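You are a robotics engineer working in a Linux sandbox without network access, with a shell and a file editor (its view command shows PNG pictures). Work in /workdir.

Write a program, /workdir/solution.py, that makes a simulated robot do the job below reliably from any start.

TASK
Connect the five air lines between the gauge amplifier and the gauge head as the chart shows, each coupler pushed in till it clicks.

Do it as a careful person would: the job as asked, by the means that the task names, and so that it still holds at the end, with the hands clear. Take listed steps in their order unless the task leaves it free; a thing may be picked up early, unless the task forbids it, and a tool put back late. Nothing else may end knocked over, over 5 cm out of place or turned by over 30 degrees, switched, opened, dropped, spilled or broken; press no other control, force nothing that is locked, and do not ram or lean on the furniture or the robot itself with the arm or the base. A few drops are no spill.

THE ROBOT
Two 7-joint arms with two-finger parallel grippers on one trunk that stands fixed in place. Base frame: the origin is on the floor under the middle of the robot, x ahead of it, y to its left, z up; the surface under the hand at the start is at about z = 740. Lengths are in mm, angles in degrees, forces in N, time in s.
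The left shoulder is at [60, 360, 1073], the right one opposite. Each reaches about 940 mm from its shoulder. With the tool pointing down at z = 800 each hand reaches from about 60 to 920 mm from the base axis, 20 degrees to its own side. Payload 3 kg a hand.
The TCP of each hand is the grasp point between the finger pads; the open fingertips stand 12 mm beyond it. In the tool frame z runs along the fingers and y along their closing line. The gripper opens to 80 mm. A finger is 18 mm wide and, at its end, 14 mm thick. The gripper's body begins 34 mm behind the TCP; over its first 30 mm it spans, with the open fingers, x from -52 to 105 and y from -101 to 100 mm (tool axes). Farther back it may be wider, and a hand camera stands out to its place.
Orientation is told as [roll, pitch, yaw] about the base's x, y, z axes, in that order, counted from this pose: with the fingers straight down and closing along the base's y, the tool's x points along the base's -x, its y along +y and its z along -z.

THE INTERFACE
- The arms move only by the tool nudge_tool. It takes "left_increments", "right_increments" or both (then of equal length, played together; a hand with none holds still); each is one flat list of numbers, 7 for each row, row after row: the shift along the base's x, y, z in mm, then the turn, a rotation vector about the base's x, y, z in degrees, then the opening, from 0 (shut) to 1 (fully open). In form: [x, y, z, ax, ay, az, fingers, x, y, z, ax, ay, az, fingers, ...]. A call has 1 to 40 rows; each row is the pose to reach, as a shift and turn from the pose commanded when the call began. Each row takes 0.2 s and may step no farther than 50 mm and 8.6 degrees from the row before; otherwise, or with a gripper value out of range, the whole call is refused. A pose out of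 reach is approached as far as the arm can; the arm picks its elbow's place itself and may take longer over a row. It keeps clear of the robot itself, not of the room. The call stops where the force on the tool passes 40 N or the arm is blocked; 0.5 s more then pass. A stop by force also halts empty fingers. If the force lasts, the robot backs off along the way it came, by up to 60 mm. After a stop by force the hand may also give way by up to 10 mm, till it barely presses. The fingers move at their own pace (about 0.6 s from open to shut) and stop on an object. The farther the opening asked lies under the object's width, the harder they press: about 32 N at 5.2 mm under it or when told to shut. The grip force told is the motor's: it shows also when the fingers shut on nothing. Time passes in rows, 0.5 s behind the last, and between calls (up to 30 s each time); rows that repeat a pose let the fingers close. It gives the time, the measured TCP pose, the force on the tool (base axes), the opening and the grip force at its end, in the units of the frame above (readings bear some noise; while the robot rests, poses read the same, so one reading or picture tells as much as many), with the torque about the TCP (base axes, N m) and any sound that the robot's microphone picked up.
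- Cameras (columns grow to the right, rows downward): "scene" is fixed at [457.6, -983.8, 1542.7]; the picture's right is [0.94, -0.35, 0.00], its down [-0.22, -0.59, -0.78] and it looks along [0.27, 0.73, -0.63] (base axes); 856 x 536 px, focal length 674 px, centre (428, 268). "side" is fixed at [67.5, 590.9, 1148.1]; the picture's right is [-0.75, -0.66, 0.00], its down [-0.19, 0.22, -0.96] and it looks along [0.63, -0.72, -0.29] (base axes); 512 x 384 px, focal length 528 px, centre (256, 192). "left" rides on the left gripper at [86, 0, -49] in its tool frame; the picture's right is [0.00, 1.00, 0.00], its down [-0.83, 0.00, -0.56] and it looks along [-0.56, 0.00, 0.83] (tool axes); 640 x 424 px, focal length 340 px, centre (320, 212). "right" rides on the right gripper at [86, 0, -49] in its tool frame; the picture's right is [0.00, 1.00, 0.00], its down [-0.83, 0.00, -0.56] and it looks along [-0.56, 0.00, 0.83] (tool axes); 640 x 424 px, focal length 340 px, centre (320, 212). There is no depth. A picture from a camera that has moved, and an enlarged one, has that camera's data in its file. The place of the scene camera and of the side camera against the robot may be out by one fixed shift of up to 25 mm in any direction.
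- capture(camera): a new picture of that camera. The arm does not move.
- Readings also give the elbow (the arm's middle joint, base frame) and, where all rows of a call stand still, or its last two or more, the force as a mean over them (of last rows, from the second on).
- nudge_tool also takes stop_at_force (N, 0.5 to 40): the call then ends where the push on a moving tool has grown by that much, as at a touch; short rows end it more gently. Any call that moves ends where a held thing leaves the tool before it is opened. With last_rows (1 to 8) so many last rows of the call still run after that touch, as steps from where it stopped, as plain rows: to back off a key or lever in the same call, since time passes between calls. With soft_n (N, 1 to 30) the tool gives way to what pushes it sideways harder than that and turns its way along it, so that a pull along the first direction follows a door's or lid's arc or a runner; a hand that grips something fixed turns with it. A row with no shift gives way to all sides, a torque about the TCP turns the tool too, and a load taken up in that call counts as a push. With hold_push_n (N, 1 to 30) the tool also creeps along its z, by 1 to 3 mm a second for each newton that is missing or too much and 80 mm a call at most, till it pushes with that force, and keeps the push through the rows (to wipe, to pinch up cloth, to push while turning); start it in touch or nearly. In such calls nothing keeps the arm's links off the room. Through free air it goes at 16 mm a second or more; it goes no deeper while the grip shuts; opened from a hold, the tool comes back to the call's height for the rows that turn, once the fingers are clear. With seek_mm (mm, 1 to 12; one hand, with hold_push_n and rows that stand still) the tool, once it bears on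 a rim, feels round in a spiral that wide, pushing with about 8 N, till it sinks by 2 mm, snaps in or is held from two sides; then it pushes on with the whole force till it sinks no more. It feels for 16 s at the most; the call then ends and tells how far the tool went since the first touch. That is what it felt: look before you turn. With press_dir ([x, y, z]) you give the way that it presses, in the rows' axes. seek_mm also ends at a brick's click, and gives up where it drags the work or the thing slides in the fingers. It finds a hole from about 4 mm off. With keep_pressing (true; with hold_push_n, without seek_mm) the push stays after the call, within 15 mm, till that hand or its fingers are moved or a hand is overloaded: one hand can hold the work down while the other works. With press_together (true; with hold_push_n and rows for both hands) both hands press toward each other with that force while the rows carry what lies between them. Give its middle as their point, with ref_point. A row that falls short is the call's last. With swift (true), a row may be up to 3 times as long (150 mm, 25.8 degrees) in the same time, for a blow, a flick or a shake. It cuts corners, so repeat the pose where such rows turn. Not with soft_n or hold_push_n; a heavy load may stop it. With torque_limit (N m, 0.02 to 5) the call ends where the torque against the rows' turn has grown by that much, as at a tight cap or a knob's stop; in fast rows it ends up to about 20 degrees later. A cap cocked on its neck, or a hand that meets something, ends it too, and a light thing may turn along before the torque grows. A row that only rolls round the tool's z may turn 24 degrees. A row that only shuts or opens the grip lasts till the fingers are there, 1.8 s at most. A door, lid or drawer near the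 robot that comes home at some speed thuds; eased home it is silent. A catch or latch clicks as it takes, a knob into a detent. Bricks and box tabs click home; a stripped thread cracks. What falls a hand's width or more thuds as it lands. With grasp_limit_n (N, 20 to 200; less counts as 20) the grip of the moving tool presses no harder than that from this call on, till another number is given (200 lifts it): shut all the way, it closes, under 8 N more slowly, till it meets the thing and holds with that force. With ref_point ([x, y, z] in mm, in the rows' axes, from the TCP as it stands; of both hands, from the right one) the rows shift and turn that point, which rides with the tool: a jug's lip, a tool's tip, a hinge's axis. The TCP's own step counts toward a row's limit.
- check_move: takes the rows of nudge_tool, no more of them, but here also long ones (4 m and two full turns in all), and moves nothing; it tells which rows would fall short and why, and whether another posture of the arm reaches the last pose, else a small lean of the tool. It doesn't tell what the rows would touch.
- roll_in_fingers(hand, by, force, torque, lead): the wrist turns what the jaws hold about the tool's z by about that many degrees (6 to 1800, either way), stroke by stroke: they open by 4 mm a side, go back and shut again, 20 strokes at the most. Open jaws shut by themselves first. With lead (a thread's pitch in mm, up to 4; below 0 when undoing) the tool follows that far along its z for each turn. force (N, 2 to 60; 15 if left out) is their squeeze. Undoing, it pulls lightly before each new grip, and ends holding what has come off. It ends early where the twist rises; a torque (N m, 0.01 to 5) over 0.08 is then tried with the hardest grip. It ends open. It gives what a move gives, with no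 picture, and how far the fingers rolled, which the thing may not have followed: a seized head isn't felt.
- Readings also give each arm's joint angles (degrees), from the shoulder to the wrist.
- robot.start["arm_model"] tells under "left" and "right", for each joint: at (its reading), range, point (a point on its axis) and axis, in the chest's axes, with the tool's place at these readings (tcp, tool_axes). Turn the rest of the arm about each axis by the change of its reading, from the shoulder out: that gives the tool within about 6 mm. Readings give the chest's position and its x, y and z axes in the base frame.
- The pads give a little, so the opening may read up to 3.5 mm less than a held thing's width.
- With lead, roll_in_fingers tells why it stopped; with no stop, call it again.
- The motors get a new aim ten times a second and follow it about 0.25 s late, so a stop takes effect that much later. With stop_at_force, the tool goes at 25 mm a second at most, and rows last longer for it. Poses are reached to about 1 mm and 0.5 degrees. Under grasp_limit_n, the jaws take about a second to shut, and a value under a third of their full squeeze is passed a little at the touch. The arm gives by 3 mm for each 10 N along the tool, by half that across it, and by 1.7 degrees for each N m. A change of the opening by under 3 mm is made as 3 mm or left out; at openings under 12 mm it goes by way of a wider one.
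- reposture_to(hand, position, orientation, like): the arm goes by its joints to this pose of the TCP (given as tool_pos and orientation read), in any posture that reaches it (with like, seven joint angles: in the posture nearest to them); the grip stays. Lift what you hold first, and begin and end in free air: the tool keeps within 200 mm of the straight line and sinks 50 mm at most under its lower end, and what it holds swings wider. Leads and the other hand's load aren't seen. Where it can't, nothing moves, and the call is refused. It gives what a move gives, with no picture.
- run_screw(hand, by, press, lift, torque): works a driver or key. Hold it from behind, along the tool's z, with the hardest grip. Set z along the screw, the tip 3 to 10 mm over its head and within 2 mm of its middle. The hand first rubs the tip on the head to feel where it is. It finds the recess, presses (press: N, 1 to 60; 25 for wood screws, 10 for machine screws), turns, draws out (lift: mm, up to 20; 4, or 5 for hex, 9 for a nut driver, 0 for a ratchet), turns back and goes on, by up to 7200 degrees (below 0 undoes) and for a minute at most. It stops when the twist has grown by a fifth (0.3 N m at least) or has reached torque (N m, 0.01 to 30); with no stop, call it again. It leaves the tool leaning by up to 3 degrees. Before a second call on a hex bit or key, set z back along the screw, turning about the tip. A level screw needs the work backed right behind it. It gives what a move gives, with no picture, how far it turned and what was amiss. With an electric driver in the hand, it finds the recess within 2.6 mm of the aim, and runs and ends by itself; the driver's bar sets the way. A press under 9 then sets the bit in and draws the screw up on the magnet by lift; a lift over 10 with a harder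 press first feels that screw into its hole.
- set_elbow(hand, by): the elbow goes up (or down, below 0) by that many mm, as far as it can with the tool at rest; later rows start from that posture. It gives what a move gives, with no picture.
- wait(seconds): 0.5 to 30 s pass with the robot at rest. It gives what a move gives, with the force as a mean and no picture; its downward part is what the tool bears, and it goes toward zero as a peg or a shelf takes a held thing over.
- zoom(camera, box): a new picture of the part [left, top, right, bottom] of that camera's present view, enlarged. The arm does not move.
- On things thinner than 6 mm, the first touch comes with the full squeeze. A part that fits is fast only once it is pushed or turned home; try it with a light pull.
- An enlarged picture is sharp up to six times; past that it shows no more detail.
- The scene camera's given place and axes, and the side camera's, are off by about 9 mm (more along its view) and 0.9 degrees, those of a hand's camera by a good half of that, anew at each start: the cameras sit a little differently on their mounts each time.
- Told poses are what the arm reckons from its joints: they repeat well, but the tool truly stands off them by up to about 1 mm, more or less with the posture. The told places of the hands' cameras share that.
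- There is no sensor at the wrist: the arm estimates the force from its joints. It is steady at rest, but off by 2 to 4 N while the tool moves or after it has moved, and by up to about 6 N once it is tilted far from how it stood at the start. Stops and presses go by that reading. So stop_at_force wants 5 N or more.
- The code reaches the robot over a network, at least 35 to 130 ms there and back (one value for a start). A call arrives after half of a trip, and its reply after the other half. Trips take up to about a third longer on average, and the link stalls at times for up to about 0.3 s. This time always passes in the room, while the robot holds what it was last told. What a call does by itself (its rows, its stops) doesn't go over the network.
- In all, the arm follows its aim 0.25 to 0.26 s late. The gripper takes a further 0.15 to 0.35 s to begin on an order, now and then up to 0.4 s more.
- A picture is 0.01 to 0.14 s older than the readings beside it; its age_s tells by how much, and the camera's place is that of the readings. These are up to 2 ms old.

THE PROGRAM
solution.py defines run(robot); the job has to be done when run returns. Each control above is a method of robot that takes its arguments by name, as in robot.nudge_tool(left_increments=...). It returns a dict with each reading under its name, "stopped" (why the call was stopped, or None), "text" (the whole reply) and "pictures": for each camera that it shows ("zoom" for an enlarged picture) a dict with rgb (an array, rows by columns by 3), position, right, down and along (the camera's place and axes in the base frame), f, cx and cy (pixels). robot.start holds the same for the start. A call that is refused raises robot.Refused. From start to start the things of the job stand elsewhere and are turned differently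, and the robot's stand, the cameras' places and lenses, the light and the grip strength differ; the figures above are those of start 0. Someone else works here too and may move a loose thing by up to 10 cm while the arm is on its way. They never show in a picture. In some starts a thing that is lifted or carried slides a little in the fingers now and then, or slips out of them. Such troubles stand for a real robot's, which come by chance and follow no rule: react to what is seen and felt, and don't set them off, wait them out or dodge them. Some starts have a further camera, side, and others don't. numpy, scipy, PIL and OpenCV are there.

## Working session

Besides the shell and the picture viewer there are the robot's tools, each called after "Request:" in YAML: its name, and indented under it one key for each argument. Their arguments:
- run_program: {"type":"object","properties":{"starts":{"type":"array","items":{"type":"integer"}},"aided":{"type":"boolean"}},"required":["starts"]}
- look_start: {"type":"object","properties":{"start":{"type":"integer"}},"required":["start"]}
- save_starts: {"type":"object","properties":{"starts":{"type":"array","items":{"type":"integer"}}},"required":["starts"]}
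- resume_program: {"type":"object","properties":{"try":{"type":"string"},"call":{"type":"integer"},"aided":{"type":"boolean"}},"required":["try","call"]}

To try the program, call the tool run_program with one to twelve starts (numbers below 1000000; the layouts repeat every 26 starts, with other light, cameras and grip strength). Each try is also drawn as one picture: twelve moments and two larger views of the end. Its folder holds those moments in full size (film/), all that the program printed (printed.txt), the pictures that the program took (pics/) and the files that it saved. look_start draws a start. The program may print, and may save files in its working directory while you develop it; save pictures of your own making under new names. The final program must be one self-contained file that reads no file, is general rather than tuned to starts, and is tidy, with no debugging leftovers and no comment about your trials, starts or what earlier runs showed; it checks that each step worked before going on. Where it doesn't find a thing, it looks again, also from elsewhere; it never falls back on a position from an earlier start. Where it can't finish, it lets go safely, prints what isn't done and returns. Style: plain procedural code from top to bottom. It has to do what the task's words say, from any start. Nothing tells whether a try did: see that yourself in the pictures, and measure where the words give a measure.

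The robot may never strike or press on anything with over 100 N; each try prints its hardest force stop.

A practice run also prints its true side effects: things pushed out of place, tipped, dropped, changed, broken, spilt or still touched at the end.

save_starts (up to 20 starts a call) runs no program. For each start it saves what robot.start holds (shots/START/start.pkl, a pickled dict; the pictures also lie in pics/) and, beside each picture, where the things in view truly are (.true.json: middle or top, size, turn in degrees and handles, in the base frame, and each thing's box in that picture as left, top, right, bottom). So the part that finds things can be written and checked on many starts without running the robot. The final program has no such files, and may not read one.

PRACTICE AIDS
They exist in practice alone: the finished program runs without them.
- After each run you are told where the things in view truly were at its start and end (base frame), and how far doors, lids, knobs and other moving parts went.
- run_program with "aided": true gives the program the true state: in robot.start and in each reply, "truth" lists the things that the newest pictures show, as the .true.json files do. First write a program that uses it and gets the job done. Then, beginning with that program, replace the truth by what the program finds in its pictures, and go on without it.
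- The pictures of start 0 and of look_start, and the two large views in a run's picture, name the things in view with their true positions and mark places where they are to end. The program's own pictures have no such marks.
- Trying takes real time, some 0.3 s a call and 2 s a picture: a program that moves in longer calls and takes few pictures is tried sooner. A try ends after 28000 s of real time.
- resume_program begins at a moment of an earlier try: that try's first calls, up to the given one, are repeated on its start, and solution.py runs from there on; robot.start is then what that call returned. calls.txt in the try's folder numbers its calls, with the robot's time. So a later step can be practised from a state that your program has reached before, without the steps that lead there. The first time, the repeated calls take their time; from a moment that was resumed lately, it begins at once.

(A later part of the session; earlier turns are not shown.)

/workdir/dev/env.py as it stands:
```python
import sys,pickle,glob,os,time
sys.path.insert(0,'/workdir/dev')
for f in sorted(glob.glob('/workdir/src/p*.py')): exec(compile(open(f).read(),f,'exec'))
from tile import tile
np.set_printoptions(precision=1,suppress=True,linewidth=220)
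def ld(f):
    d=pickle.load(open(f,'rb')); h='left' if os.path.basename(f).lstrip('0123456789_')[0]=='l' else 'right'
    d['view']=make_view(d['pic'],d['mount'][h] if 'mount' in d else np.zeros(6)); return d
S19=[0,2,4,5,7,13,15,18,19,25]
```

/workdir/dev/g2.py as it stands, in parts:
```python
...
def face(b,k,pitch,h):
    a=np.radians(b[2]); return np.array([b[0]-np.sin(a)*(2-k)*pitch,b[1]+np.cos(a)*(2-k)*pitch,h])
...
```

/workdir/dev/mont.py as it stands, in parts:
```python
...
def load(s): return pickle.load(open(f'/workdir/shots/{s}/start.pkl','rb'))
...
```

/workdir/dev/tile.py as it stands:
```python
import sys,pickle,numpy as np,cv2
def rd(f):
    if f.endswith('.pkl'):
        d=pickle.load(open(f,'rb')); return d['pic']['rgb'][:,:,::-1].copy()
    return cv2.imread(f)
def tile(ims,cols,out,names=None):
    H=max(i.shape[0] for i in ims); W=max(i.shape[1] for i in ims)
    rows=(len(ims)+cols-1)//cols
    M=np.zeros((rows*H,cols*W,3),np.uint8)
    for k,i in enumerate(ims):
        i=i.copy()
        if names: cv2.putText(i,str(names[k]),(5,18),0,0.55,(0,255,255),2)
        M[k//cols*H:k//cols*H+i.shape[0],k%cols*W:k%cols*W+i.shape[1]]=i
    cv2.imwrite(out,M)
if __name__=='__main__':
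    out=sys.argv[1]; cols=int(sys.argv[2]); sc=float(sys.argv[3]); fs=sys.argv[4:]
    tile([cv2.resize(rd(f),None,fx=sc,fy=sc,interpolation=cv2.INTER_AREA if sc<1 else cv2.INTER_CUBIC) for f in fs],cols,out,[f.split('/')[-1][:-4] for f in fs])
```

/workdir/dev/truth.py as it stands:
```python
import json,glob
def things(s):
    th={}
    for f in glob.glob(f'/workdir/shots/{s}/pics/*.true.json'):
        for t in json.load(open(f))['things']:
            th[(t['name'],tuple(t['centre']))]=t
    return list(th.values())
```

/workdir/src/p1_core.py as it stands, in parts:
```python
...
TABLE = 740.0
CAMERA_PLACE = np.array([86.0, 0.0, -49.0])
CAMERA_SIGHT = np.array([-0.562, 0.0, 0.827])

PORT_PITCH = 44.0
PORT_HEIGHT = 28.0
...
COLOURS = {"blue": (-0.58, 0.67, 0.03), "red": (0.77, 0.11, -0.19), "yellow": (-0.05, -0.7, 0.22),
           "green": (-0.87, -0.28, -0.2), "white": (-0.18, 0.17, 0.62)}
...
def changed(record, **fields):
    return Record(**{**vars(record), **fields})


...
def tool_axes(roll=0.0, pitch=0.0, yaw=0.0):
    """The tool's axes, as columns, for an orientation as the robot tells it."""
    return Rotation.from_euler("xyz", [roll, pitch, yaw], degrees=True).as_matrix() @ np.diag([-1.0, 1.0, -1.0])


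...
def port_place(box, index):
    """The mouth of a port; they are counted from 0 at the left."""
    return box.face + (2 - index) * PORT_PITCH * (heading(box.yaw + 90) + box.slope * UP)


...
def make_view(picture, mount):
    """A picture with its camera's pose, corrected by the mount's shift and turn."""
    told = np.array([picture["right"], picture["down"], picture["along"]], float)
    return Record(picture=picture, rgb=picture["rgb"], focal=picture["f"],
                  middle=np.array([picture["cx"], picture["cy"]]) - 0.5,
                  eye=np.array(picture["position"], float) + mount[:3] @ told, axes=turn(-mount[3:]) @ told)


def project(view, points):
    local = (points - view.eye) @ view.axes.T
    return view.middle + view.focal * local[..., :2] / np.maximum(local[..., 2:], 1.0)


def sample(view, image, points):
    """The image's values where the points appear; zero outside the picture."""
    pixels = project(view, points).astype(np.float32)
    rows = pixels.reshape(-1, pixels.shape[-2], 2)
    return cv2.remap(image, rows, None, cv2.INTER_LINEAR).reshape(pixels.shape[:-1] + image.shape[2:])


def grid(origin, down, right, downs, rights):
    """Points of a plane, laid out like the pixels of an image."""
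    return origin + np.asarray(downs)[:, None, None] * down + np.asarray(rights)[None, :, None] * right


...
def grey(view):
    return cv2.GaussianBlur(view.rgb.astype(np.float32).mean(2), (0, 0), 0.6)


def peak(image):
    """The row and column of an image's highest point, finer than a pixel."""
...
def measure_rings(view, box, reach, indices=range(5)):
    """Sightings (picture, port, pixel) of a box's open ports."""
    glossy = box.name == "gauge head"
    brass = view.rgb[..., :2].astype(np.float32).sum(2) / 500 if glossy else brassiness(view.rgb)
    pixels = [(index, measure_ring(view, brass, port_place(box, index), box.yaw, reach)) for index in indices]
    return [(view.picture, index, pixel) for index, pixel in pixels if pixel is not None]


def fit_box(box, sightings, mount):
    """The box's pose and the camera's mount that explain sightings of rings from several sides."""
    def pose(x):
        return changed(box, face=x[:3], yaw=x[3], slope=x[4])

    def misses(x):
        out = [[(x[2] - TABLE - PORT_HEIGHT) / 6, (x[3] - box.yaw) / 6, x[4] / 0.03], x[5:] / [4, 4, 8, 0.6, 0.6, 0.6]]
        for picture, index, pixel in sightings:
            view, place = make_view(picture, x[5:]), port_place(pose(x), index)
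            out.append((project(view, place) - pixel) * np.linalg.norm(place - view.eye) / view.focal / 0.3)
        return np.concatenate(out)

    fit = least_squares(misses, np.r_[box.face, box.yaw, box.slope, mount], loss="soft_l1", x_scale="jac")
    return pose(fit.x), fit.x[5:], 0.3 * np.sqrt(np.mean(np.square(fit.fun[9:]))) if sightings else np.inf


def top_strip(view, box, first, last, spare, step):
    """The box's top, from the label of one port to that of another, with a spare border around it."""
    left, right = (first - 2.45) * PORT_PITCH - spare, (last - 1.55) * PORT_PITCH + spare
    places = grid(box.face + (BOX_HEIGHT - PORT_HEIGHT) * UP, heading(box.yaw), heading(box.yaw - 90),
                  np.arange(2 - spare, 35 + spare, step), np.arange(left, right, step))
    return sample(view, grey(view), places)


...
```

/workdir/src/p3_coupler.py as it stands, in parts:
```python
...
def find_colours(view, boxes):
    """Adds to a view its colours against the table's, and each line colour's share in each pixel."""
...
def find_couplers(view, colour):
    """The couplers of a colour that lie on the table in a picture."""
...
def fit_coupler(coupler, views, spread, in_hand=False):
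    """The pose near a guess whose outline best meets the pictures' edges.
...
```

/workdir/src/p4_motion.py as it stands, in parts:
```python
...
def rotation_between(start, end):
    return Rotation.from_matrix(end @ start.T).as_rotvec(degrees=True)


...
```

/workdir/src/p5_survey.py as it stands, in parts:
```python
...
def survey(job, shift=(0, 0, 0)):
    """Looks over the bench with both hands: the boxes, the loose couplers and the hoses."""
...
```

```bash
cd /workdir; cat runs/021_start23/log.txt | cut -c1-220 | head -120
```

```text
  15.8 box gauge head True [ 755.4 -175.6  766.6] 1.2 -0.1
  29.8 box amplifier True [808.1  80.1 767.8] 11.9 -0.1
  33.7 chart [('b', 0, 2), ('r', 1, 4), ('y', 2, 0), ('g', 3, 3), ('w', 4, 1)]
  35.7 SURVEY #1 call 27 0 in; b(632,302,89|0.9) b(604,-251,-90|0.8) g(552,252,89|0.9) g(504,-301,-97|0.9) r(600,126,82|0.9) r(632,-424,-90|0.7) w(693,108,97|0.8) w(745,-446,-82|0.7) y(740,352,82|0.9) y(633,-179,-120|0.7
  35.7   plan right sleeve rpy [ -0.  -8. -82.] z 754.0 open 26 cost 0 proper
  40.4   fit #2 1 white [ 747.2 -441.9  747.5] d [-0.1  1.2 -0. ] c 0.71 err [-1.1 -0.7  0.5] yaw 0 tilt 0/0
  40.4   plan right sleeve rpy [ -0.  -8. -85.] z 754.0 open 26 cost 0 proper
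  43.0   fit #3 2 white [ 747.9 -441.7  746.7] d [-0.2  0.7 -0.8] c 0.70 err [-1.3  0.1 -0.4] yaw 1 tilt -2/0
  43.0   plan right sleeve rpy [  0.  -6. -84.] z 753.7 open 26 cost 0 proper
  48.3  pick white width 13.6 z 754.1
  51.9   port #4 white gauge head True [ 755.  -175.7  766.6]
  51.9   fit #5 hand white [ 715.1 -154.6  870.2] d [-2.1 -0.2 -1.6] c 1.00 err [-3.8 -0.5 -3. ] yaw 0 tilt -4/2
  51.9   grip 13.6 (array([-9.6,  0.2,  8. ]), 11.3)
  60.4    depth 8.2 [-9.7 -0.2 -1.7] 13.5
  62.9    hold True [ 727.3 -131.3  774. ] [-8.9 -1.1  0.5] 13.5
  62.9    depth 5.2 [-8.9 -0.9  0.5] 13.5
  62.9    TEXT heard: snap
  65.2    hold True [ 730.4 -131.   774.1] [-9.8  0.4  0.6] 13.8
  65.2    depth 2.1 [-9.8  0.6  0.6] 13.8
  67.6  PLUG white gauge head True
  73.9 SURVEY #6 call 50 1 in; b(632,302,89|0.8) b(604,-251,-90|0.8) g(552,252,89|0.9) g(504,-303,-97|0.9) r(601,126,75|0.9) r(632,-424,-90|0.7) w(646,103,119|0.8) y(740,352,82|0.9) y(632,-178,-120|0.7)
  73.9   plan right sleeve rpy [  0.   0. 120.] z 756.6 open 26 cost 7 
  79.6   fit #7 1 white [651.3 105.4 747.4] d [-0.7 -1.1 -0.1] c 0.72 err [-2.4  1.1 -0.6] yaw 3 tilt 0/1
  79.6   plan right sleeve rpy [ -0.  -0. 121.] z 756.6 open 26 cost 7 
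  81.9   fit #8 2 white [651.2 105.4 747. ] d [ 0.   0.1 -0.4] c 0.71 err [-2.3  1.2 -1. ] yaw 3 tilt 0/1
  81.9   plan right sleeve rpy [ -0.  -0. 121.] z 756.6 open 26 cost 8 
  87.0  pick white width 13.4 z 756.7
  95.2  LAID white [488.9 185.  788.3]
  99.5 SURVEY #9 call 64 1 in; b(632,302,89|0.9) b(604,-251,-90|0.7) g(552,252,89|0.9) g(504,-303,-97|0.9) r(600,126,82|0.9) r(632,-424,-90|0.7) w(488,200,112|0.9) y(619,-160,-75|1.1) y(738,354,89|0.8)
  99.5   plan right sleeve rpy [  0.  -8. 112.] z 754.0 open 26 cost 1 proper
 105.0   fit #10 1 white [488.3 198.8 747.4] d [-0.3  0.8 -0.1] c 0.76 err [-2.1  0.7  0.4] yaw 0 tilt 0/0
 105.0   plan right sleeve rpy [ -0.  -8. 115.] z 754.0 open 26 cost 1 proper
 107.6   fit #11 2 white [488.1 198.8 747.2] d [ 0.1  0.2 -0.3] c 0.70 err [-2.   0.8  0.2] yaw 0 tilt 2/0
 107.6   plan right sleeve rpy [ -0.  -2. 115.] z 753.3 open 26 cost 2 
 112.7  pick white width 13.8 z 753.6
 119.2  LAID white [488.7 182.5 783.7]
 123.6 SURVEY #12 call 78 1 in; b(630,302,89|0.8) b(604,-251,-90|0.7) g(552,252,89|1.0) g(504,-301,-97|0.9) r(600,126,82|0.9) r(632,-424,-90|0.7) w(485,199,105|1.0) y(617,-160,-75|1.1) y(737,354,89|0.8)
 123.6   plan right sleeve rpy [  0.  -8. 105.] z 754.0 open 26 cost 1 proper
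 128.9   fit #13 1 white [485.5 196.7 747.5] d [-0.8  0.7 -0. ] c 0.74 err [-2.3  0.3  0.5] yaw 0 tilt 0/0
 128.9   plan right sleeve rpy [ -0.  -8. 109.] z 754.0 open 26 cost 1 proper
 131.4   fit #14 2 white [485.2 196.8 747.4] d [ 0.1  0.2 -0.1] c 0.69 err [-2.2  0.5  0.4] yaw 0 tilt 2/0
 131.4   plan right sleeve rpy [ -0.  -2. 109.] z 753.5 open 26 cost 2 
 136.6  pick white width 13.5 z 752.5
 143.0  LAID white [489.7 181.6 783.7]
 147.4 SURVEY #15 call 92 1 in; b(630,302,89|0.8) b(604,-251,-90|0.7) g(552,252,89|0.9) g(504,-301,-97|0.8) r(600,126,82|0.9) r(632,-424,-90|0.7) w(485,198,105|0.9) y(616,-161,-75|1.1) y(741,353,82|0.8)
 147.4   plan right sleeve rpy [  0.  -8. 105.] z 754.0 open 26 cost 1 proper
 152.9   fit #16 1 white [484.2 196.  747.5] d [-0.2  0.2 -0. ] c 0.74 err [-1.9  0.5  0.5] yaw -1 tilt 0/0
 152.9   plan right sleeve rpy [ -0.  -8. 109.] z 754.0 open 26 cost 1 proper
 155.4   fit #17 2 white [484.1 195.9 746.7] d [-0.1  0.1 -0.8] c 0.70 err [-2.   0.6 -0.4] yaw -0 tilt -1/0
 155.4   plan right sleeve rpy [ -0.  -7. 110.] z 753.8 open 26 cost 2 proper
 160.5  pick white width 13.6 z 753.8
 164.5   port #18 white amplifier True [805.6  78.7 767.8]
 164.5   fit #19 hand white [781.3   6.1 871.1] d [-2.6 -0.3 -1.6] c 1.05 err [-4.7 -0.8 -3.3] yaw -1 tilt -5/1
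 164.5   grip 13.6 (array([-9.6,  0.3,  7.6]), 13.1)
 170.1    depth 15.2 [-15.3  -1.9   2.4] 13.6
 173.9    depth 14.7 [-15.5  -3.8   0.7] 13.6
 179.1    depth 9.7 [-13.6  -4.4  -1.4] 13.8
 185.9    depth 8.2 [-13.6  -1.7   0.5] 13.8
 188.3    depth 6.9 [-7.3  0.5 -0.6] 13.8
 190.7    hold True [796.   -7.7 773. ] [-12.6  -2.    1.2] 13.8
 190.7    depth 5.7 [-12.7   0.6   1.2] 13.8
 193.1    depth 4.3 [-7.8  1.   0.7] 13.8
 195.5    hold True [798.4  -7.  772.9] [-14.6  -2.6   1.2] 13.9
 195.5    depth 3.1 [-14.8   0.5   1.2] 13.9
 195.5    STOP stopped in row 3 (right hand): the force on the tool passed its limit at 40 N (the readings are from
 196.7    depth 2.9 [ 0.2 -1.6  0.8] 13.9
 196.7    STOP stopped in row 2 (right hand): the force on the tool passed its limit at 40 N (the readings are from
 197.6    depth 2.5 [-0.3 -0.6  1.2] 13.9
 200.0    hold True [801.3  -4.2 772.4] [-13.6  -1.2   1.7] 13.9
 200.0    depth -0.2 [-13.6   1.6   1.7] 13.9
 202.4    hold True [806.1  -5.5 773. ] [-14.8  -4.8   4.5] 14.0
 202.4    depth -4.7 [-15.5  -1.6   4.5] 14.0
 204.8    hold True [808.2  -4.5 773.7] [-11.   -4.4   3.2] 14.1
 204.8    depth -7.0 [-11.7  -2.    3.2] 14.1
 208.0  PLUG white amplifier False
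 211.9    STOP stopped in row 7 (right hand): the force on the tool changed by as much as was asked; the commanded 
 216.6  LAID white [490.3 185.  789.6]
 220.8 SURVEY #20 call 134 1 in; b(631,302,89|0.9) b(603,-252,-82|0.7) g(552,252,89|0.9) g(504,-303,-97|0.9) r(598,122,82|0.9) r(632,-424,-90|0.7) w(492,205,97|0.9) y(606,-165,-75|1.1) y(742,357,75|0.8)
 220.8   plan left sleeve rpy [ 0. -8. 75.] z 754.0 open 26 cost 0 proper
 225.3   fit #21 1 yellow [741.9 357.6 747.6] d [-0.2 -0.9  0.1] c 0.84 err [-0.4  0.1 -0.4] yaw 0 tilt -0/0
 225.3   plan left sleeve rpy [-0. -8. 80.] z 754.2 open 26 cost 0 proper
 227.8   fit #22 2 yellow [741.7 357.5 746.7] d [-0.1  0.2 -0.9] c 0.82 err [-0.5  0.2 -1.3] yaw 0 tilt -2/0
 227.8   plan left sleeve rpy [-0. -6. 80.] z 753.7 open 26 cost 0 proper
 232.9  pick yellow width 13.6 z 753.3
 236.7   port #23 yellow amplifier False [812.2  76.8 767.8]
 238.4   port #24 yellow amplifier True [812.1  77.1 767.8]
 238.4   fit #25 hand yellow [768.4  88.4 875.7] d [-0.7  0.4  3.3] c 1.15 err [-0.1  0.5  2.7] yaw -0 tilt 9/1
 238.4   grip 13.5 None
 238.4  PLUG yellow amplifier False
 247.0  LAID yellow [712.6 349.  784.9]
 250.8 SURVEY #26 call 153 1 in; b(632,302,89|0.9) b(603,-252,-82|0.7) g(552,252,89|0.9) g(504,-301,-97|0.9) r(600,122,82|0.9) r(635,-423,-82|0.7) w(494,205,97|0.6) y(604,-163,-75|1.1) y(714,360,67|0.8)
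 250.8   plan right sleeve rpy [  0.   0. -75.] z 756.6 open 26 cost 7 
 255.2   fit #27 1 yellow [ 602.3 -160.3  747.4] d [-0.4 -2.8 -0.1] c 0.78 err [-1.  -1.5 -0.6] yaw -3 tilt 0/0
 255.2   plan right sleeve rpy [  0.  -0. -80.] z 756.6 open 26 cost 8 
 257.6   fit #28 2 yellow [ 602.5 -160.1  747. ] d [-0.2  0.2 -0.4] c 0.76 err [-1.1 -1.4 -1. ] yaw -3 tilt -2/0
 257.6   plan right sleeve rpy [  0.  -6. -80.] z 757.5 open 26 cost 7 
 262.8  pick yellow width 15.6 z 758.2
 269.9  LAID yellow [ 560.5 -304.5  790.2]
 274.1 SURVEY #29 call 167 1 in; b(632,301,89|0.9) b(594,-254,-90|0.7) g(505,-302,-97|1.0) g(552,252,89|0.9) r(582,-27,82|0.9) r(662,-511,-22|0.9) w(521,157,82|0.8) y(560,-328,-90|0.9) y(646,218,75|0.8)
 274.1   plan right sleeve rpy [  0.  -8. -22.] z 754.0 open 26 cost 0 proper
 278.5   fit #30 1 red [ 661.7 -510.3  747.5] d [-0.3  1.6 -0. ] c 0.73 err [-2.  -1.  -0.5] yaw -0 tilt 0/0
 278.5   plan right sleeve rpy [ -0.  -8. -20.] z 754.0 open 26 cost 0 proper
 281.0   fit #31 2 red [ 661.8 -510.   746.8] d [-0.1  0.3 -0.7] c 0.71 err [-2.1 -0.8 -1.3] yaw -0 tilt -1/0
 281.0   plan right sleeve rpy [ -0.  -7. -20.] z 753.8 open 26 cost 1 proper
 286.0  pick red width 13.6 z 753.4
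 289.6   port #32 red gauge head False [ 755.  -175.7  766.6]
 291.4   port #33 red gauge head True [ 755.2 -175.5  766.6]
 291.4   fit #34 hand red [ 716.5 -286.7  870.3] d [-2.2 -0.1 -1.5] c 0.89 err [-4.3 -0.6 -3.1] yaw -0 tilt -5/0
 291.4   grip 13.6 (array([-10.3,   0.1,   6.9]), 13.6)
 299.5    depth 7.3 [-9.7 -0.9 -2.2] 13.8
 301.9    hold True [ 731.9 -265.2  774.1] [-11.4  -3.6   0.6] 13.8
 301.9    depth 2.8 [-11.5  -3.4   0.6] 13.8
 304.3    hold True [ 734.8 -265.6  774.2] [-10.8  -4.6   2.1] 13.8
 304.3    depth -0.1 [-10.9  -4.4   2.1] 13.8
 304.3    TEXT heard: snap
 306.7    hold True [ 737.1 -266.   774.2] [-11.9  -7.2   0.8] 13.8
 306.7    depth -2.4 [-12.   -7.    0.8] 13.8
 309.1  PLUG red gauge head True
 315.3 SURVEY #35 call 193 2 in; b(632,301,89|0.8) b(594,-253,-90|0.7) g(552,252,89|0.9) g(505,-302,-97|0.9) r(583,-26,82|0.9) w(521,158,82|0.8) y(648,218,67|0.8) y(560,-328,-90|0.7)
 315.3   plan left sleeve rpy [ 0.  0. 82.] z 756.6 open 26 cost 57 
```

```bash
cd /workdir && cat runs/021_start23/log.txt | grep -v "plan\|hold True\|fit #.* [12] " | cut -c1-200 | tail -n +78; python3 - <<'E'
import sys; sys.path.insert(0,'/workdir/dev')
from truth import things
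print([sorted(set(t['foot_top_z'][0] for t in things(s) if 'foot_top_z' in t))[0] for s in range(40)])
E
```

```text
 385.3 SURVEY #44 call 235 2 in; b(632,301,89|0.8) g(552,252,89|0.9) g(504,-303,-97|0.9) r(705,59,52|0.9) w(523,179,67|0.6) y(653,319,105|0.9) y(572,-212,-90|0.7)
 397.2  pick red width 13.8 z 754.9
 399.6   port #47 red amplifier True [812.6  77.3 767.8]
 399.6   fit #48 hand red [769.1  89.  875. ] d [0.  0.3 3.1] c 1.11 err [-0.3  1.2  2. ] yaw 5 tilt 9/3
 399.6   grip 13.8 None
 399.6  PLUG red amplifier False
 407.8  LAID red [667.5   4.  786.9]
 411.8 SURVEY #49 call 252 2 in; b(630,302,89|0.8) b(595,-253,-97|0.7) g(552,253,89|1.0) g(503,-302,-97|0.9) r(744,54,59|0.9) w(521,182,67|1.0) y(653,326,112|0.9) y(584,-205,-105|0.7)
 416.2    TEXT left hand out of reach, approached as far as the arm can: row 5 (row 5: joint 1, 7 at its end (1 is at the shoulder); short by 12.0 mm and 5.0 degrees)
 418.2    TEXT left hand out of reach, approached as far as the arm can: row 1 (row 1: joint 1, 7 at its end (1 is at the shoulder); short by 27.0 mm and 0.0 degrees)
 419.3    TEXT left hand out of reach, approached as far as the arm can: row 3 (row 3: joint 1, 7 at its end (1 is at the shoulder); short by 5.0 mm and 0.0 degrees)
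 420.5  pick red None
 423.7 SURVEY #52 call 261 2 in; b(630,301,89|0.8) b(595,-253,-97|0.7) g(552,252,89|0.9) g(504,-303,-97|0.9) r(745,55,59|0.8) w(521,181,67|0.9) y(652,326,112|0.8) y(586,-206,-105|0.8)
 436.5  pick yellow width 13.8 z 757.5
 442.8  LAID yellow [ 561.3 -197.9  788.1]
 446.9 SURVEY #55 call 275 2 in; b(631,292,82|0.8) b(566,-260,-90|0.8) g(552,252,89|0.9) g(504,-303,-97|0.9) r(744,54,59|0.9) w(520,191,67|0.7) y(553,-213,-105|0.8) y(653,326,97|0.8)
 461.4  pick yellow width 14.1 z 756.7
 468.5  LAID yellow [ 619.6 -302.6  786.8]
 472.5 SURVEY #58 call 289 2 in; b(619,189,82|0.9) b(633,-360,-82|0.7) g(552,252,89|0.9) g(504,-301,-97|0.9) r(744,53,59|0.9) w(520,189,75|0.6) y(634,236,89|0.7) y(608,-318,-90|0.7)
 485.1  pick blue width 13.5 z 756.9
 492.0  LAID blue [ 549.5 -348.8  788.1]
 496.2 SURVEY #61 call 303 2 in; b(545,-365,-105|0.8) b(622,183,75|0.8) g(552,252,89|0.9) g(504,-303,-97|0.9) r(745,53,59|0.9) w(520,190,75|0.6) y(635,234,82|0.8) y(604,-318,-67|0.7)
 508.1  pick yellow width 13.8 z 753.7
 511.3   port #64 yellow gauge head True [ 754.5 -179.7  766.6]
 511.3   fit #65 hand yellow [ 713.7 -111.1  870. ] d [-1.8 -0.3 -1.5] c 0.95 err [-3.3 -0.1 -2.1] yaw -5 tilt -2/3
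 511.3   grip 13.8 (array([-10.3,   0.2,   7.6]), 10.4)
 519.6    depth 8.1 [-10.2   0.3  -1.7] 13.8
 522.0    depth 4.0 [-10.9   1.   -0.4] 13.8
 524.4    depth 1.3 [-9.6  1.4 -2.6] 13.8
 524.4    TEXT heard: snap
 526.8    depth -0.6 [-8.3  3.  -1.6] 13.8
 529.2  PLUG yellow gauge head True
 535.5 SURVEY #66 call 327 3 in; b(619,185,82|0.8) b(548,-364,-90|0.8) g(552,252,89|0.9) g(504,-303,-97|0.9) r(744,53,59|0.8) w(521,191,67|0.9) y(638,260,89|0.8) y(713,-102,-172|0.4)
 540.5    TEXT left hand out of reach, approached as far as the arm can: row 5 (row 5: joint 1, 7 at its end (1 is at the shoulder); short by 39.0 mm and 1.0 degrees)
 542.6    TEXT left hand out of reach, approached as far as the arm can: row 1 (row 1: joint 1, 7 at its end (1 is at the shoulder); short by 20.0 mm and 1.0 degrees)
 543.7    TEXT left hand out of reach, approached as far as the arm can: row 6 (row 6: joint 1, 7 at its end (1 is at the shoulder); short by 6.0 mm and 1.0 degrees)
 545.5  pick yellow None
 549.1 SURVEY #69 call 336 3 in; b(618,185,82|0.9) b(548,-364,-90|0.8) g(552,252,89|0.9) g(504,-301,-97|0.9) r(744,53,59|0.8) w(521,191,67|0.9) y(638,260,82|0.8) y(712,-102,-172|0.4)
 553.8    TEXT left hand out of reach, approached as far as the arm can: row 5 (row 5: joint 1, 7 at its end (1 is at the shoulder); short by 23.0 mm and 0.0 degrees)
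 555.7    TEXT left hand out of reach, approached as far as the arm can: row 1 (row 1: joint 1, 7 at its end (1 is at the shoulder); short by 30.0 mm and 2.0 degrees)
 556.8    TEXT left hand out of reach, approached as far as the arm can: row 4 (row 4: joint 1, 7 at its end (1 is at the shoulder); short by 6.0 mm and 1.0 degrees)
 558.2  pick blue None
 561.9 SURVEY #72 call 345 3 in; b(550,-364,-90|0.9) b(619,185,82|0.8) g(552,252,89|0.9) g(504,-301,-97|0.9) r(744,53,59|0.8) w(520,192,67|0.8) y(636,260,89|0.8) y(713,-106,-172|0.4)
 566.8    TEXT right hand out of reach, approached as far as the arm can: row 6 (row 6: joint 1, 3, 7 at its end (1 is at the shoulder); short by 14.0 mm and 0.0 degrees)
 569.8    TEXT right hand out of reach, approached as far as the arm can: row 1 (row 1: joint 1, 3, 7 at its end (1 is at the shoulder); short by 24.0 mm and 1.0 degrees)
 570.9    TEXT right hand out of reach, approached as far as the arm can: row 3 (row 3: joint 1, 3, 7 at its end (1 is at the shoulder); short by 6.0 mm and 1.0 degrees)
 572.8  pick blue None
 576.9 SURVEY #75 call 354 3 in; b(618,185,82|0.9) b(550,-364,-90|0.8) g(552,252,89|0.9) g(504,-301,-97|0.9) r(745,55,59|0.9) w(520,190,67|0.9) y(636,260,89|0.8) y(714,-107,-172|0.4)
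[740.0, 740.0, 740.0, 740.0, 740.0, 740.0, 740.0, 740.0, 740.0, 740.0, 740.0, 739.0, 740.0, 740.0, 740.0, 738.0, 740.0, 740.0, 740.0, 740.0, 740.0, 740.0, 740.0, 739.0, 740.0, 740.0, 740.0, 740.0, 740.0, 740.0, 740.0, 740.0, 740.0, 740.0, 740.0, 740.0, 740.0, 739.0, 740.0, 740.0]
```

View /workdir/runs/021_start23/film.png

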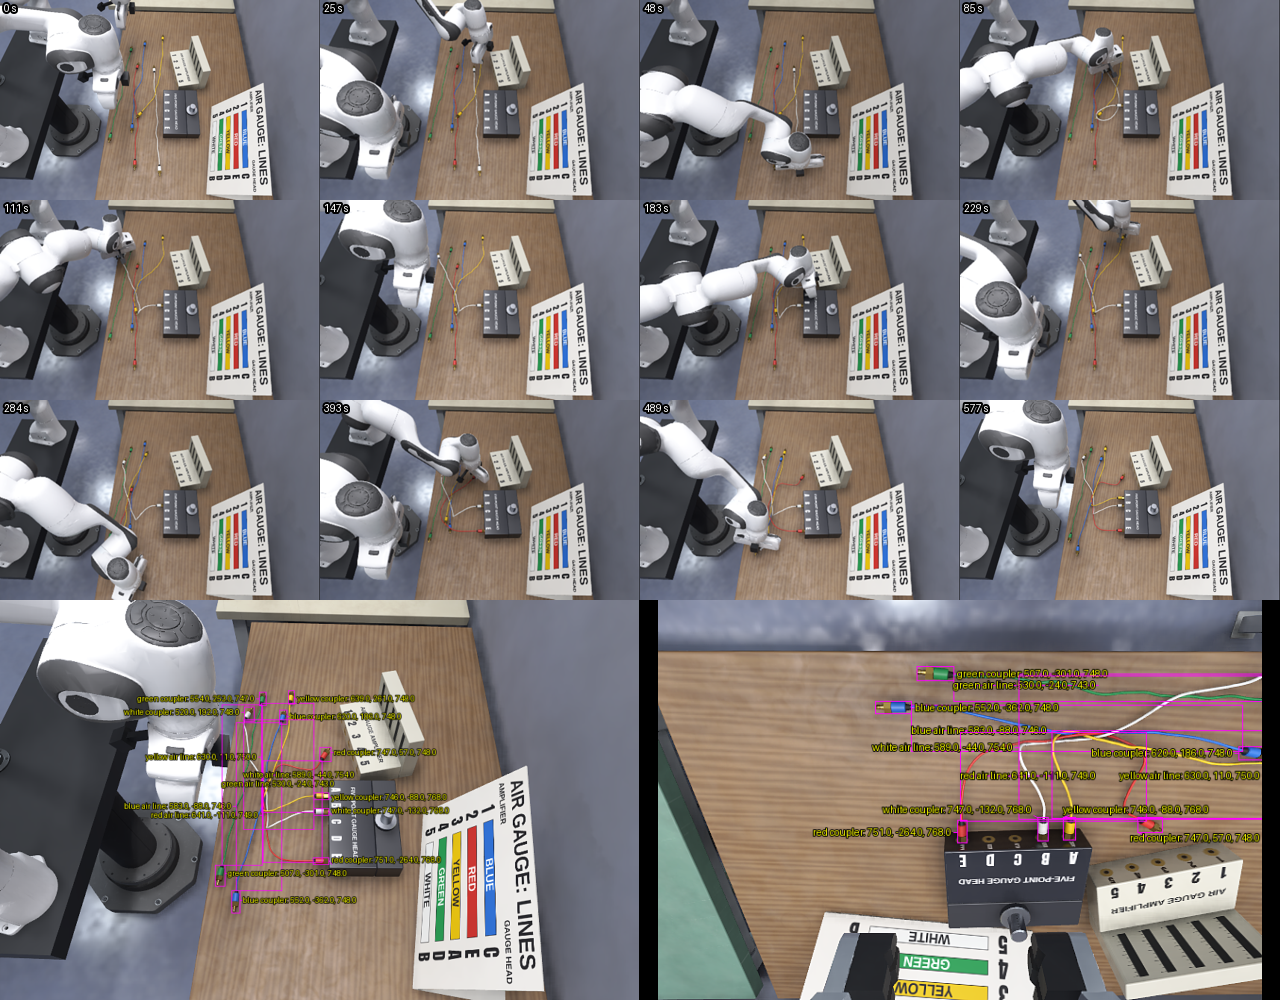

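```bash
cd /workdir && cat > dev/f1.py <<'E'
exec(open('/workdir/dev/env.py').read())
def toolframe(pic):
    told=np.array([pic['right'],pic['down'],pic['along']],float)
    cam=np.array([[0,1,0],np.cross(CAMERA_SIGHT,[0,1,0]),CAMERA_SIGHT])
    axes=told.T@cam; return np.array(pic['position'])-axes@CAMERA_PLACE,axes
if __name__=='__main__':
  ims=[]
  for s in (0,4,13,19):
    for h in 'lr':
        d=ld(f'runs/019_start{s}/{h}V0.pkl'); v=d['view']; p,A=toolframe(d['pic']); H='left' if h=='l' else 'right'
        print((np.array(d['read'][H+'_tool_pos'])-p)@A,rotation_between(A,tool_axes(*d['read'][H+'_orientation']))@A,d['read'][H+'_width'],v.focal,v.middle)
        v=ld(f'runs/019_start{s}/{h}L.pkl')['view']; p,A=toolframe(v.picture)
        im=sample(v,v.rgb,grid(p+12*A[:,2],-A[:,0],A[:,1],np.arange(-25,35,.25),np.arange(-70,70,.25)))[...,::-1].copy()
        for y in(-40,40): cv2.drawMarker(im,(int((y+70)*4),int((25-9)*4)),(0,255,0),0,8)
        ims.append(im)
  tile(ims,2,'dev/v/c1.png')
  for f in sorted(glob.glob('runs/021_start23/*survey.pkl')):
    r=pickle.load(open(f,'rb'))['read']; print(f[-14:-11],np.array(r['left_joint angles']).round(),np.array(r['right_joint angles']).round())
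E
python3 dev/f1.py
```

```text
[ 0.6 -0.8 -0.1] [-0.1  0.2 -0. ] 80.0 340.0 [319.5 211.5]
[0.6 0.4 0.6] [-0.   0.1 -0.1] 80.0 340.0 [319.5 211.5]
[ 0.1  0.8 -0.5] [-0.  -0.   0.1] 79.9 340.0 [319.5 211.5]
[-0.4  0.6  0.8] [0.1 0.  0. ] 79.9 340.0 [319.5 211.5]
[-0.7 -0.8 -0.5] [-0.1 -0.  -0. ] 80.0 340.0 [319.5 211.5]
[ 0.6 -0.3  0. ] [-0.1 -0.1 -0.1] 80.0 340.0 [319.5 211.5]
[ 0.5 -0.5 -0.8] [ 0.1 -0.   0. ] 79.9 340.0 [319.5 211.5]
[0.6 0.5 0.2] [ 0.1 -0.1  0. ] 79.9 340.0 [319.5 211.5]
001 [  6.  -6.   4. 111.   2.  83.   9.] [ -3.  -6.  12. 111.   2.  83.   9.]
006 [  5.  -6.   4. 111.   2.  83.  10.] [  1.  -6.   8. 111.   2.  83.   8.]
009 [  5.  -6.   5. 111.   2.  83.  10.] [ -5.  -6.  14. 111.   3.  83.   9.]
012 [  5.  -6.   5. 111.   2.  83.   9.] [-17.  -7.  26. 111.   4.  83.   8.]
015 [  5.  -6.   5. 111.   2.  83.   9.] [-40. -10.  46. 111.   8.  84.   4.]
020 [  5.  -6.   5. 111.   2.  83.   9.] [-56. -14.  60. 111.  12.  84.   0.]
026 [ 19.  -6.  -9. 111.   1.  83.  10.] [-56. -14.  60. 111.  12.  84.   0.]
029 [ 18.  -6.  -7. 111.   0.  83.  10.] [ 34.  -7. -23. 111.  -1.  83.  12.]
035 [ 16.  -6.  -6. 111.   1.  83.  10.] [ 36.  -7. -25. 111.  -2.  83.  12.]
038 [ 38.  -7. -27. 111.  -2.  83.  12.] [ 37.  -7. -25. 111.  -1.  83.  12.]
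041 [ 70. -12. -55. 111.  -8.  83.  18.] [ 36.  -7. -25. 111.  -1.  83.  12.]
044 [ 69. -11. -55. 111.  -7.  84.  17.] [ 37.  -7. -26. 111.  -2.  83.  12.]
049 [ 121.   15. -118.  111.   14.   85.   -1.] [ 37.  -7. -25. 111.  -2.  83.  12.]
052 [116. -68. -64. 106. -54. 111.  54.] [ 37.  -7. -26. 111.  -1.  83.  12.]
055 [116. -68. -64. 106. -54. 111.  54.] [ 53.  -8. -40. 111.  -4.  83.  14.]
058 [116. -68. -64. 106. -54. 111.  54.] [ 56.  -9. -44. 111.  -4.  83.  14.]
061 [116. -68. -64. 106. -54. 111.  54.] [ 122.   15. -119.  111.   13.   85.   -0.]
066 [116. -68. -64. 106. -53. 111.  54.] [107. -51. -70. 108. -41.  98.  44.]
069 [ 129.   12. -124.  111.   11.   84.    1.] [107. -50. -70. 108. -41.  99.  44.]
072 [ 125.   14. -120.  111.   12.   84.    1.] [107. -50. -70. 108. -41.  99.  44.]
075 [ 125.   13. -121.  111.   12.   84.    1.] [ 136.   10. -130.  111.    9.   83.    3.]
```

View /workdir/dev/v/c1.png

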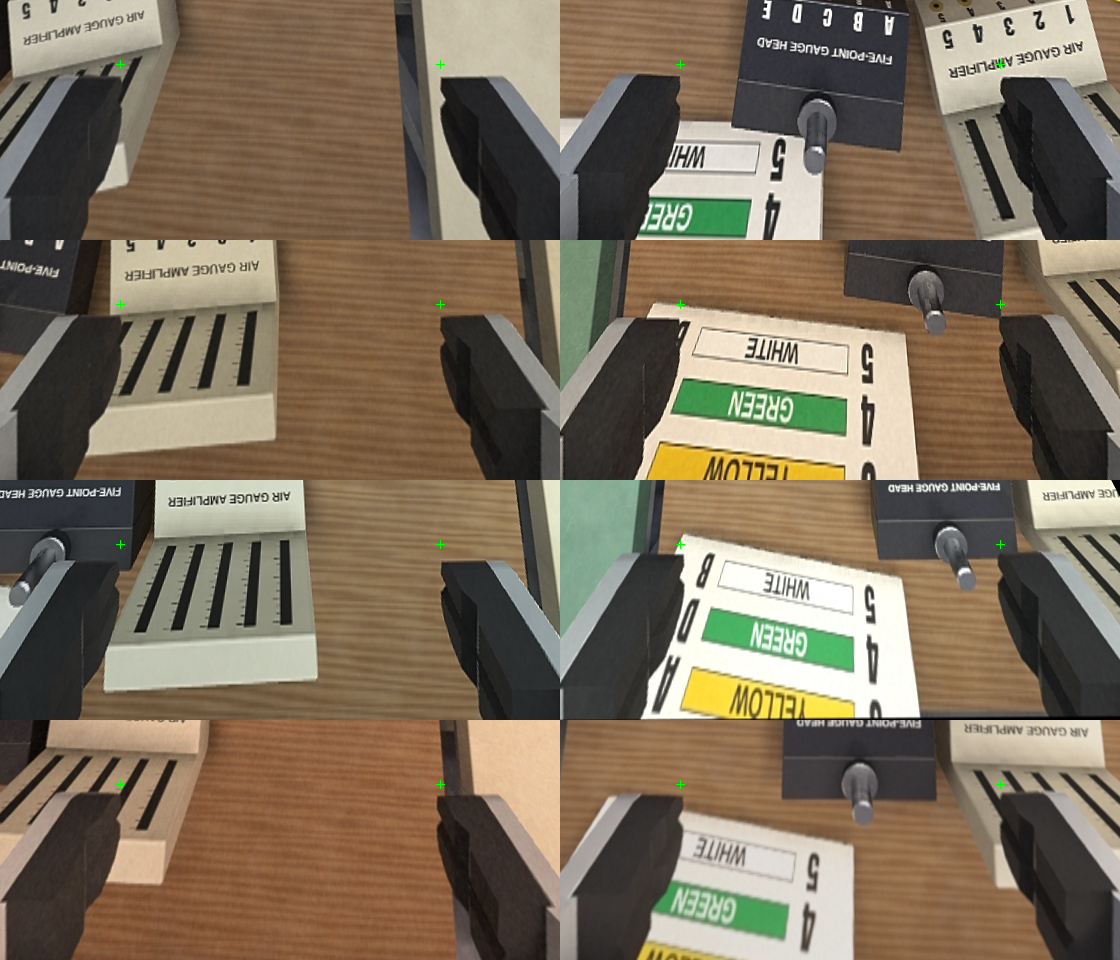

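```bash
cd /workdir && python3 - <<'E'
s=open('/workdir/src/p1_core.py').read()
i=s.index('def fit_box'); j=s.index('def top_strip')
s=s[:i]+'''def tool_view(picture, mount):
    """A hand camera's picture with the camera's pose in the tool's axes."""
    right = np.array([0.0, 1.0, 0.0])
    return make_view({**picture, "position": CAMERA_PLACE, "right": right, "down": np.cross(CAMERA_SIGHT, right),
                      "along": CAMERA_SIGHT}, mount)


def find_fingertips(pictures):
    """The pixels of the fully open fingers' inner corners, which stand still in all of a hand's pictures."""
    view = tool_view({**pictures[0], "rgb": np.mean([picture["rgb"] for picture in pictures], 0)}, np.zeros(6))
    step, pixels = 0.2, []
    span = np.arange(-90, 91) * step
    for corner in FINGERTIPS:
        ahead, outward = np.array([-1.0, 0, 0]), np.array([0, np.sign(corner[1]), 0])
        patch = sample(view, np.sqrt(grey(view)), grid(corner, ahead, outward, span, span))
        darker_ahead, darker_outward = (-slope for slope in np.gradient(patch))
        edges = (cv2.blur(darker_ahead, (30, 1), anchor=(0, 0))[45:136, 50:141]
                 + cv2.blur(darker_outward, (1, 45), anchor=(0, 0))[50:141, 45:136])
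        pixels.append(project(view, corner + (peak(edges) - 45) * step @ np.array([ahead, outward])))
    return np.array(pixels)


def fit_box(box, sightings, mount):
    """The box's pose and the camera's mount that explain sightings of rings from several sides."""
    pictures = list({id(picture): picture for picture, _, _ in sightings}.values())
    fingertips = find_fingertips(pictures)

    def pose(x):
        return changed(box, face=x[:3], yaw=x[3], slope=x[4])

    def misses(x):
        out = [[(x[2] - TABLE - PORT_HEIGHT) / 6, (x[3] - box.yaw) / 6, x[4] / 0.03], x[5:] / [4, 4, 8, 0.6, 0.6, 0.6],
               (project(tool_view(pictures[0], x[5:]), FINGERTIPS) - fingertips).ravel() / 0.3]
        for picture, index, pixel in sightings:
            view, place = make_view(picture, x[5:]), port_place(pose(x), index)
            out.append((project(view, place) - pixel) * np.linalg.norm(place - view.eye) / view.focal / 0.3)
        return np.concatenate(out)

    fit = least_squares(misses, np.r_[box.face, box.yaw, box.slope, mount], loss="soft_l1", x_scale="jac")
    return pose(fit.x), fit.x[5:], 0.3 * np.sqrt(np.mean(np.square(fit.fun[9:])))


'''+s[j:]
s=s.replace('''CAMERA_SIGHT = np.array([-0.562, 0.0, 0.827])
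''','''CAMERA_SIGHT = np.array([-0.562, 0.0, 0.827])
FINGERTIPS = np.array([[6.0, -40.3, 12.0], [6.0, 40.3, 12.0]])
''')
open('/workdir/src/p1_core.py','w').write(s)
E
cat > dev/f2.py <<'E'
exec(open('/workdir/dev/env.py').read())
np.set_printoptions(precision=2)
import itertools
D=[]
for s in S19:
    B=ld(f'runs/019_start{s}/rC.pkl')['boxes']
    for h,n in (('l','amplifier'),('r','gauge head')):
        if (s,h)==(2,'l'): continue
        V=[ld(f'runs/019_start{s}/{h}V{k}.pkl')['view'] for k in range(4)]; d=ld(f'runs/019_start{s}/{h}L.pkl'); m0=d['mount']['left' if h=='l' else 'right']
        si=sum([measure_rings(make_view(v.picture,m0),B[n],6) for v in V],[])
        px=find_fingertips([v.picture for v in V]); tv=tool_view(V[0].picture,m0)
        ray=np.c_[px-tv.middle,[tv.focal]*2]@tv.axes; P=tv.eye+ray*((12-tv.eye[2])/ray[:,2:])
        D.append((s,h,B[n],si,m0,d,P[:,:2].ravel()))
print(np.mean([x[-1] for x in D],0),np.std([x[-1] for x in D],0))
def errs(d,m):
    v=find_colours(make_view(d['pic'],m),d['boxes']); E=[]
    for c in COLOURS:
        for f in find_couplers(v,c):
            t=min([t for t in d['truth'] if t['name']==c+' coupler'],key=lambda t:np.linalg.norm(f.centre-t['centre']))
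            if np.linalg.norm(f.centre-t['centre'])<10 and t['centre'][2]<749: E.append(fit_coupler(f,[v],[2,2,.1,.1,5]).centre-t['centre'])
    return np.median(E,0)[:2]
for s,h,b,si,m0,d,P in D:
    b2,m,r=fit_box(b,si,m0); print(s,h,'z %.1f -> %.1f'%(b.face[2],b2.face[2]),'%.2f'%r,m,errs(d,m0),errs(d,m))
E
python3 dev/f2.py
```

```text
[  5.95 -39.83   6.81  39.61] [0.83 0.53 1.98 0.96]
0 l z 772.0 -> 772.6 0.16 [-4.36 -1.85  3.38 -0.9  -0.14 -0.13] [ 0.24 -0.22] [ 2.52 -0.07]
0 r z 768.3 -> 768.6 0.22 [-1.14  2.72 -4.36 -0.29  0.71  0.4 ] [2.56 3.4 ] [2.98 3.01]
2 r z 768.8 -> 769.1 0.12 [ 1.5  -3.51  3.36 -0.32 -0.35 -0.02] [0.4  1.19] [2.18 0.9 ]
4 l z 767.6 -> 768.2 0.17 [ 1.25  4.27 -3.04 -0.54 -0.52  0.13] [ 0.25 -1.88] [ 3.2  -1.31]
4 r z 772.0 -> 772.5 0.11 [ 3.05 -2.58 -1.22 -0.67 -0.01  0.44] [-0.55 -0.91] [ 1.84 -0.96]
5 l z 771.5 -> 772.3 0.14 [ 0.46 -0.94 -2.98 -0.84 -0.59  0.18] [ 0.49 -0.08] [ 4.03 -1.96]
5 r z 768.6 -> 769.8 0.17 [ 3.91 -1.37  5.32 -0.46  0.06  0.5 ] [1.2  1.04] [3.24 2.14]
7 l z 767.8 -> 768.0 0.16 [ 0.57 -3.75  3.81 -0.04  0.33  0.27] [ 0.42 -2.35] [ 0.69 -2.81]
7 r z 772.7 -> 773.7 0.21 [ 1.53 -2.73  2.13 -0.3  -0.17  0.08] [-0.22 -0.72] [ 1.81 -0.58]
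13 l z 768.1 -> 768.1 0.13 [-0.1  -5.1   1.4  -0.16 -0.39 -0.02] [-1.42  0.1 ] [ 0.29 -0.15]
13 r z 771.5 -> 774.8 0.48 [ 2.6  -1.    6.45 -0.22 -1.59  3.87] [-1.03  0.09] [3.44 5.13]
15 l z 771.6 -> 772.7 0.18 [ 2.16  0.25 -0.29 -0.75 -0.2   0.29] [-0.94  0.15] [2.13 0.77]
15 r z 768.3 -> 769.2 0.15 [-1.62 -3.38  1.33 -0.66  0.16  0.35] [ 0.3 -2. ] [ 2.92 -1.63]
18 l z 767.3 -> 768.0 0.11 [-0.23 -0.64 -8.26 -0.25  0.31  0.25] [ 0.36 -0.41] [2.02 1.08]
18 r z 767.3 -> 769.4 0.14 [-0.59 -0.88  8.99  0.39 -0.1  -0.18] [ 0.72 -0.37] [3.67 0.23]
19 l z 767.8 -> 768.8 0.10 [ 1.85  0.61  1.61 -0.26 -0.68 -0.41] [0.18 1.21] [ 2.72 -0.5 ]
19 r z 771.0 -> 771.9 0.15 [-2.36  5.08  3.1  -0.43 -0.24  0.47] [-1.47  0.54] [0.02 1.89]
25 l z 772.6 -> 772.6 0.12 [-2.65 -3.17 -8.05  0.09 -0.18  0.37] [ 0.56 -2.29] [ 0.7  -2.06]
25 r z 767.2 -> 768.5 0.16 [-3.   -5.76 -4.62 -0.79  0.28  0.47] [-0.51 -1.29] [ 2.03 -0.39]
```

```bash
cd /workdir && python3 - <<'E'
s=open('dev/f2.py').read()
s=s[:s.index('def errs')]+'''
for x in D: print(x[0],x[1],x[-1])
ims=[]
for x in D[:12]:
    pics=list({id(p):p for p,_,_ in x[3]}.values()); v=tool_view({**pics[0],'rgb':np.mean([p['rgb'] for p in pics],0).astype(np.uint8)},x[4])
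    for k in (0,1):
        c=np.r_[x[-1][2*k:2*k+2],12]; im=sample(v,v.rgb,grid(c,np.array([-1.,0,0]),np.array([0,1.,0]),np.arange(-10,15,.1),np.arange(-12,12,.1)))[...,::-1].copy(); cv2.drawMarker(im,(120,100),(0,255,0),0,10); ims.append(im)
tile(ims,8,'dev/v/c1.png')
'''
exec(s)
E
```

```text
[  5.95 -39.83   6.81  39.61] [0.83 0.53 1.98 0.96]
0 l [  5.98 -39.8    5.83  40.14]
0 r [  6.1  -40.19   5.88  39.96]
2 r [  5.25 -40.35   5.45  39.96]
4 l [  4.77 -39.97   5.42  40.17]
4 r [  5.27 -40.27   6.15  39.78]
5 l [  6.4  -40.37   5.83  39.28]
5 r [  5.99 -39.65   7.26  39.42]
7 l [  5.09 -40.65   6.06  39.85]
7 r [  6.04 -39.79   7.08  39.53]
13 l [  4.96 -40.37   4.92  40.27]
13 r [  6.98 -39.31  14.41  35.87]
15 l [  6.2  -39.16   7.01  39.97]
15 r [  5.65 -39.85   6.52  39.68]
18 l [  5.83 -39.25   6.73  40.47]
18 r [  8.1  -38.62   8.63  38.92]
19 l [  6.78 -40.15   6.09  39.29]
19 r [  6.1  -39.5    6.77  39.99]
25 l [  4.75 -40.32   5.93  40.27]
25 r [  6.8  -39.13   7.41  39.69]
```

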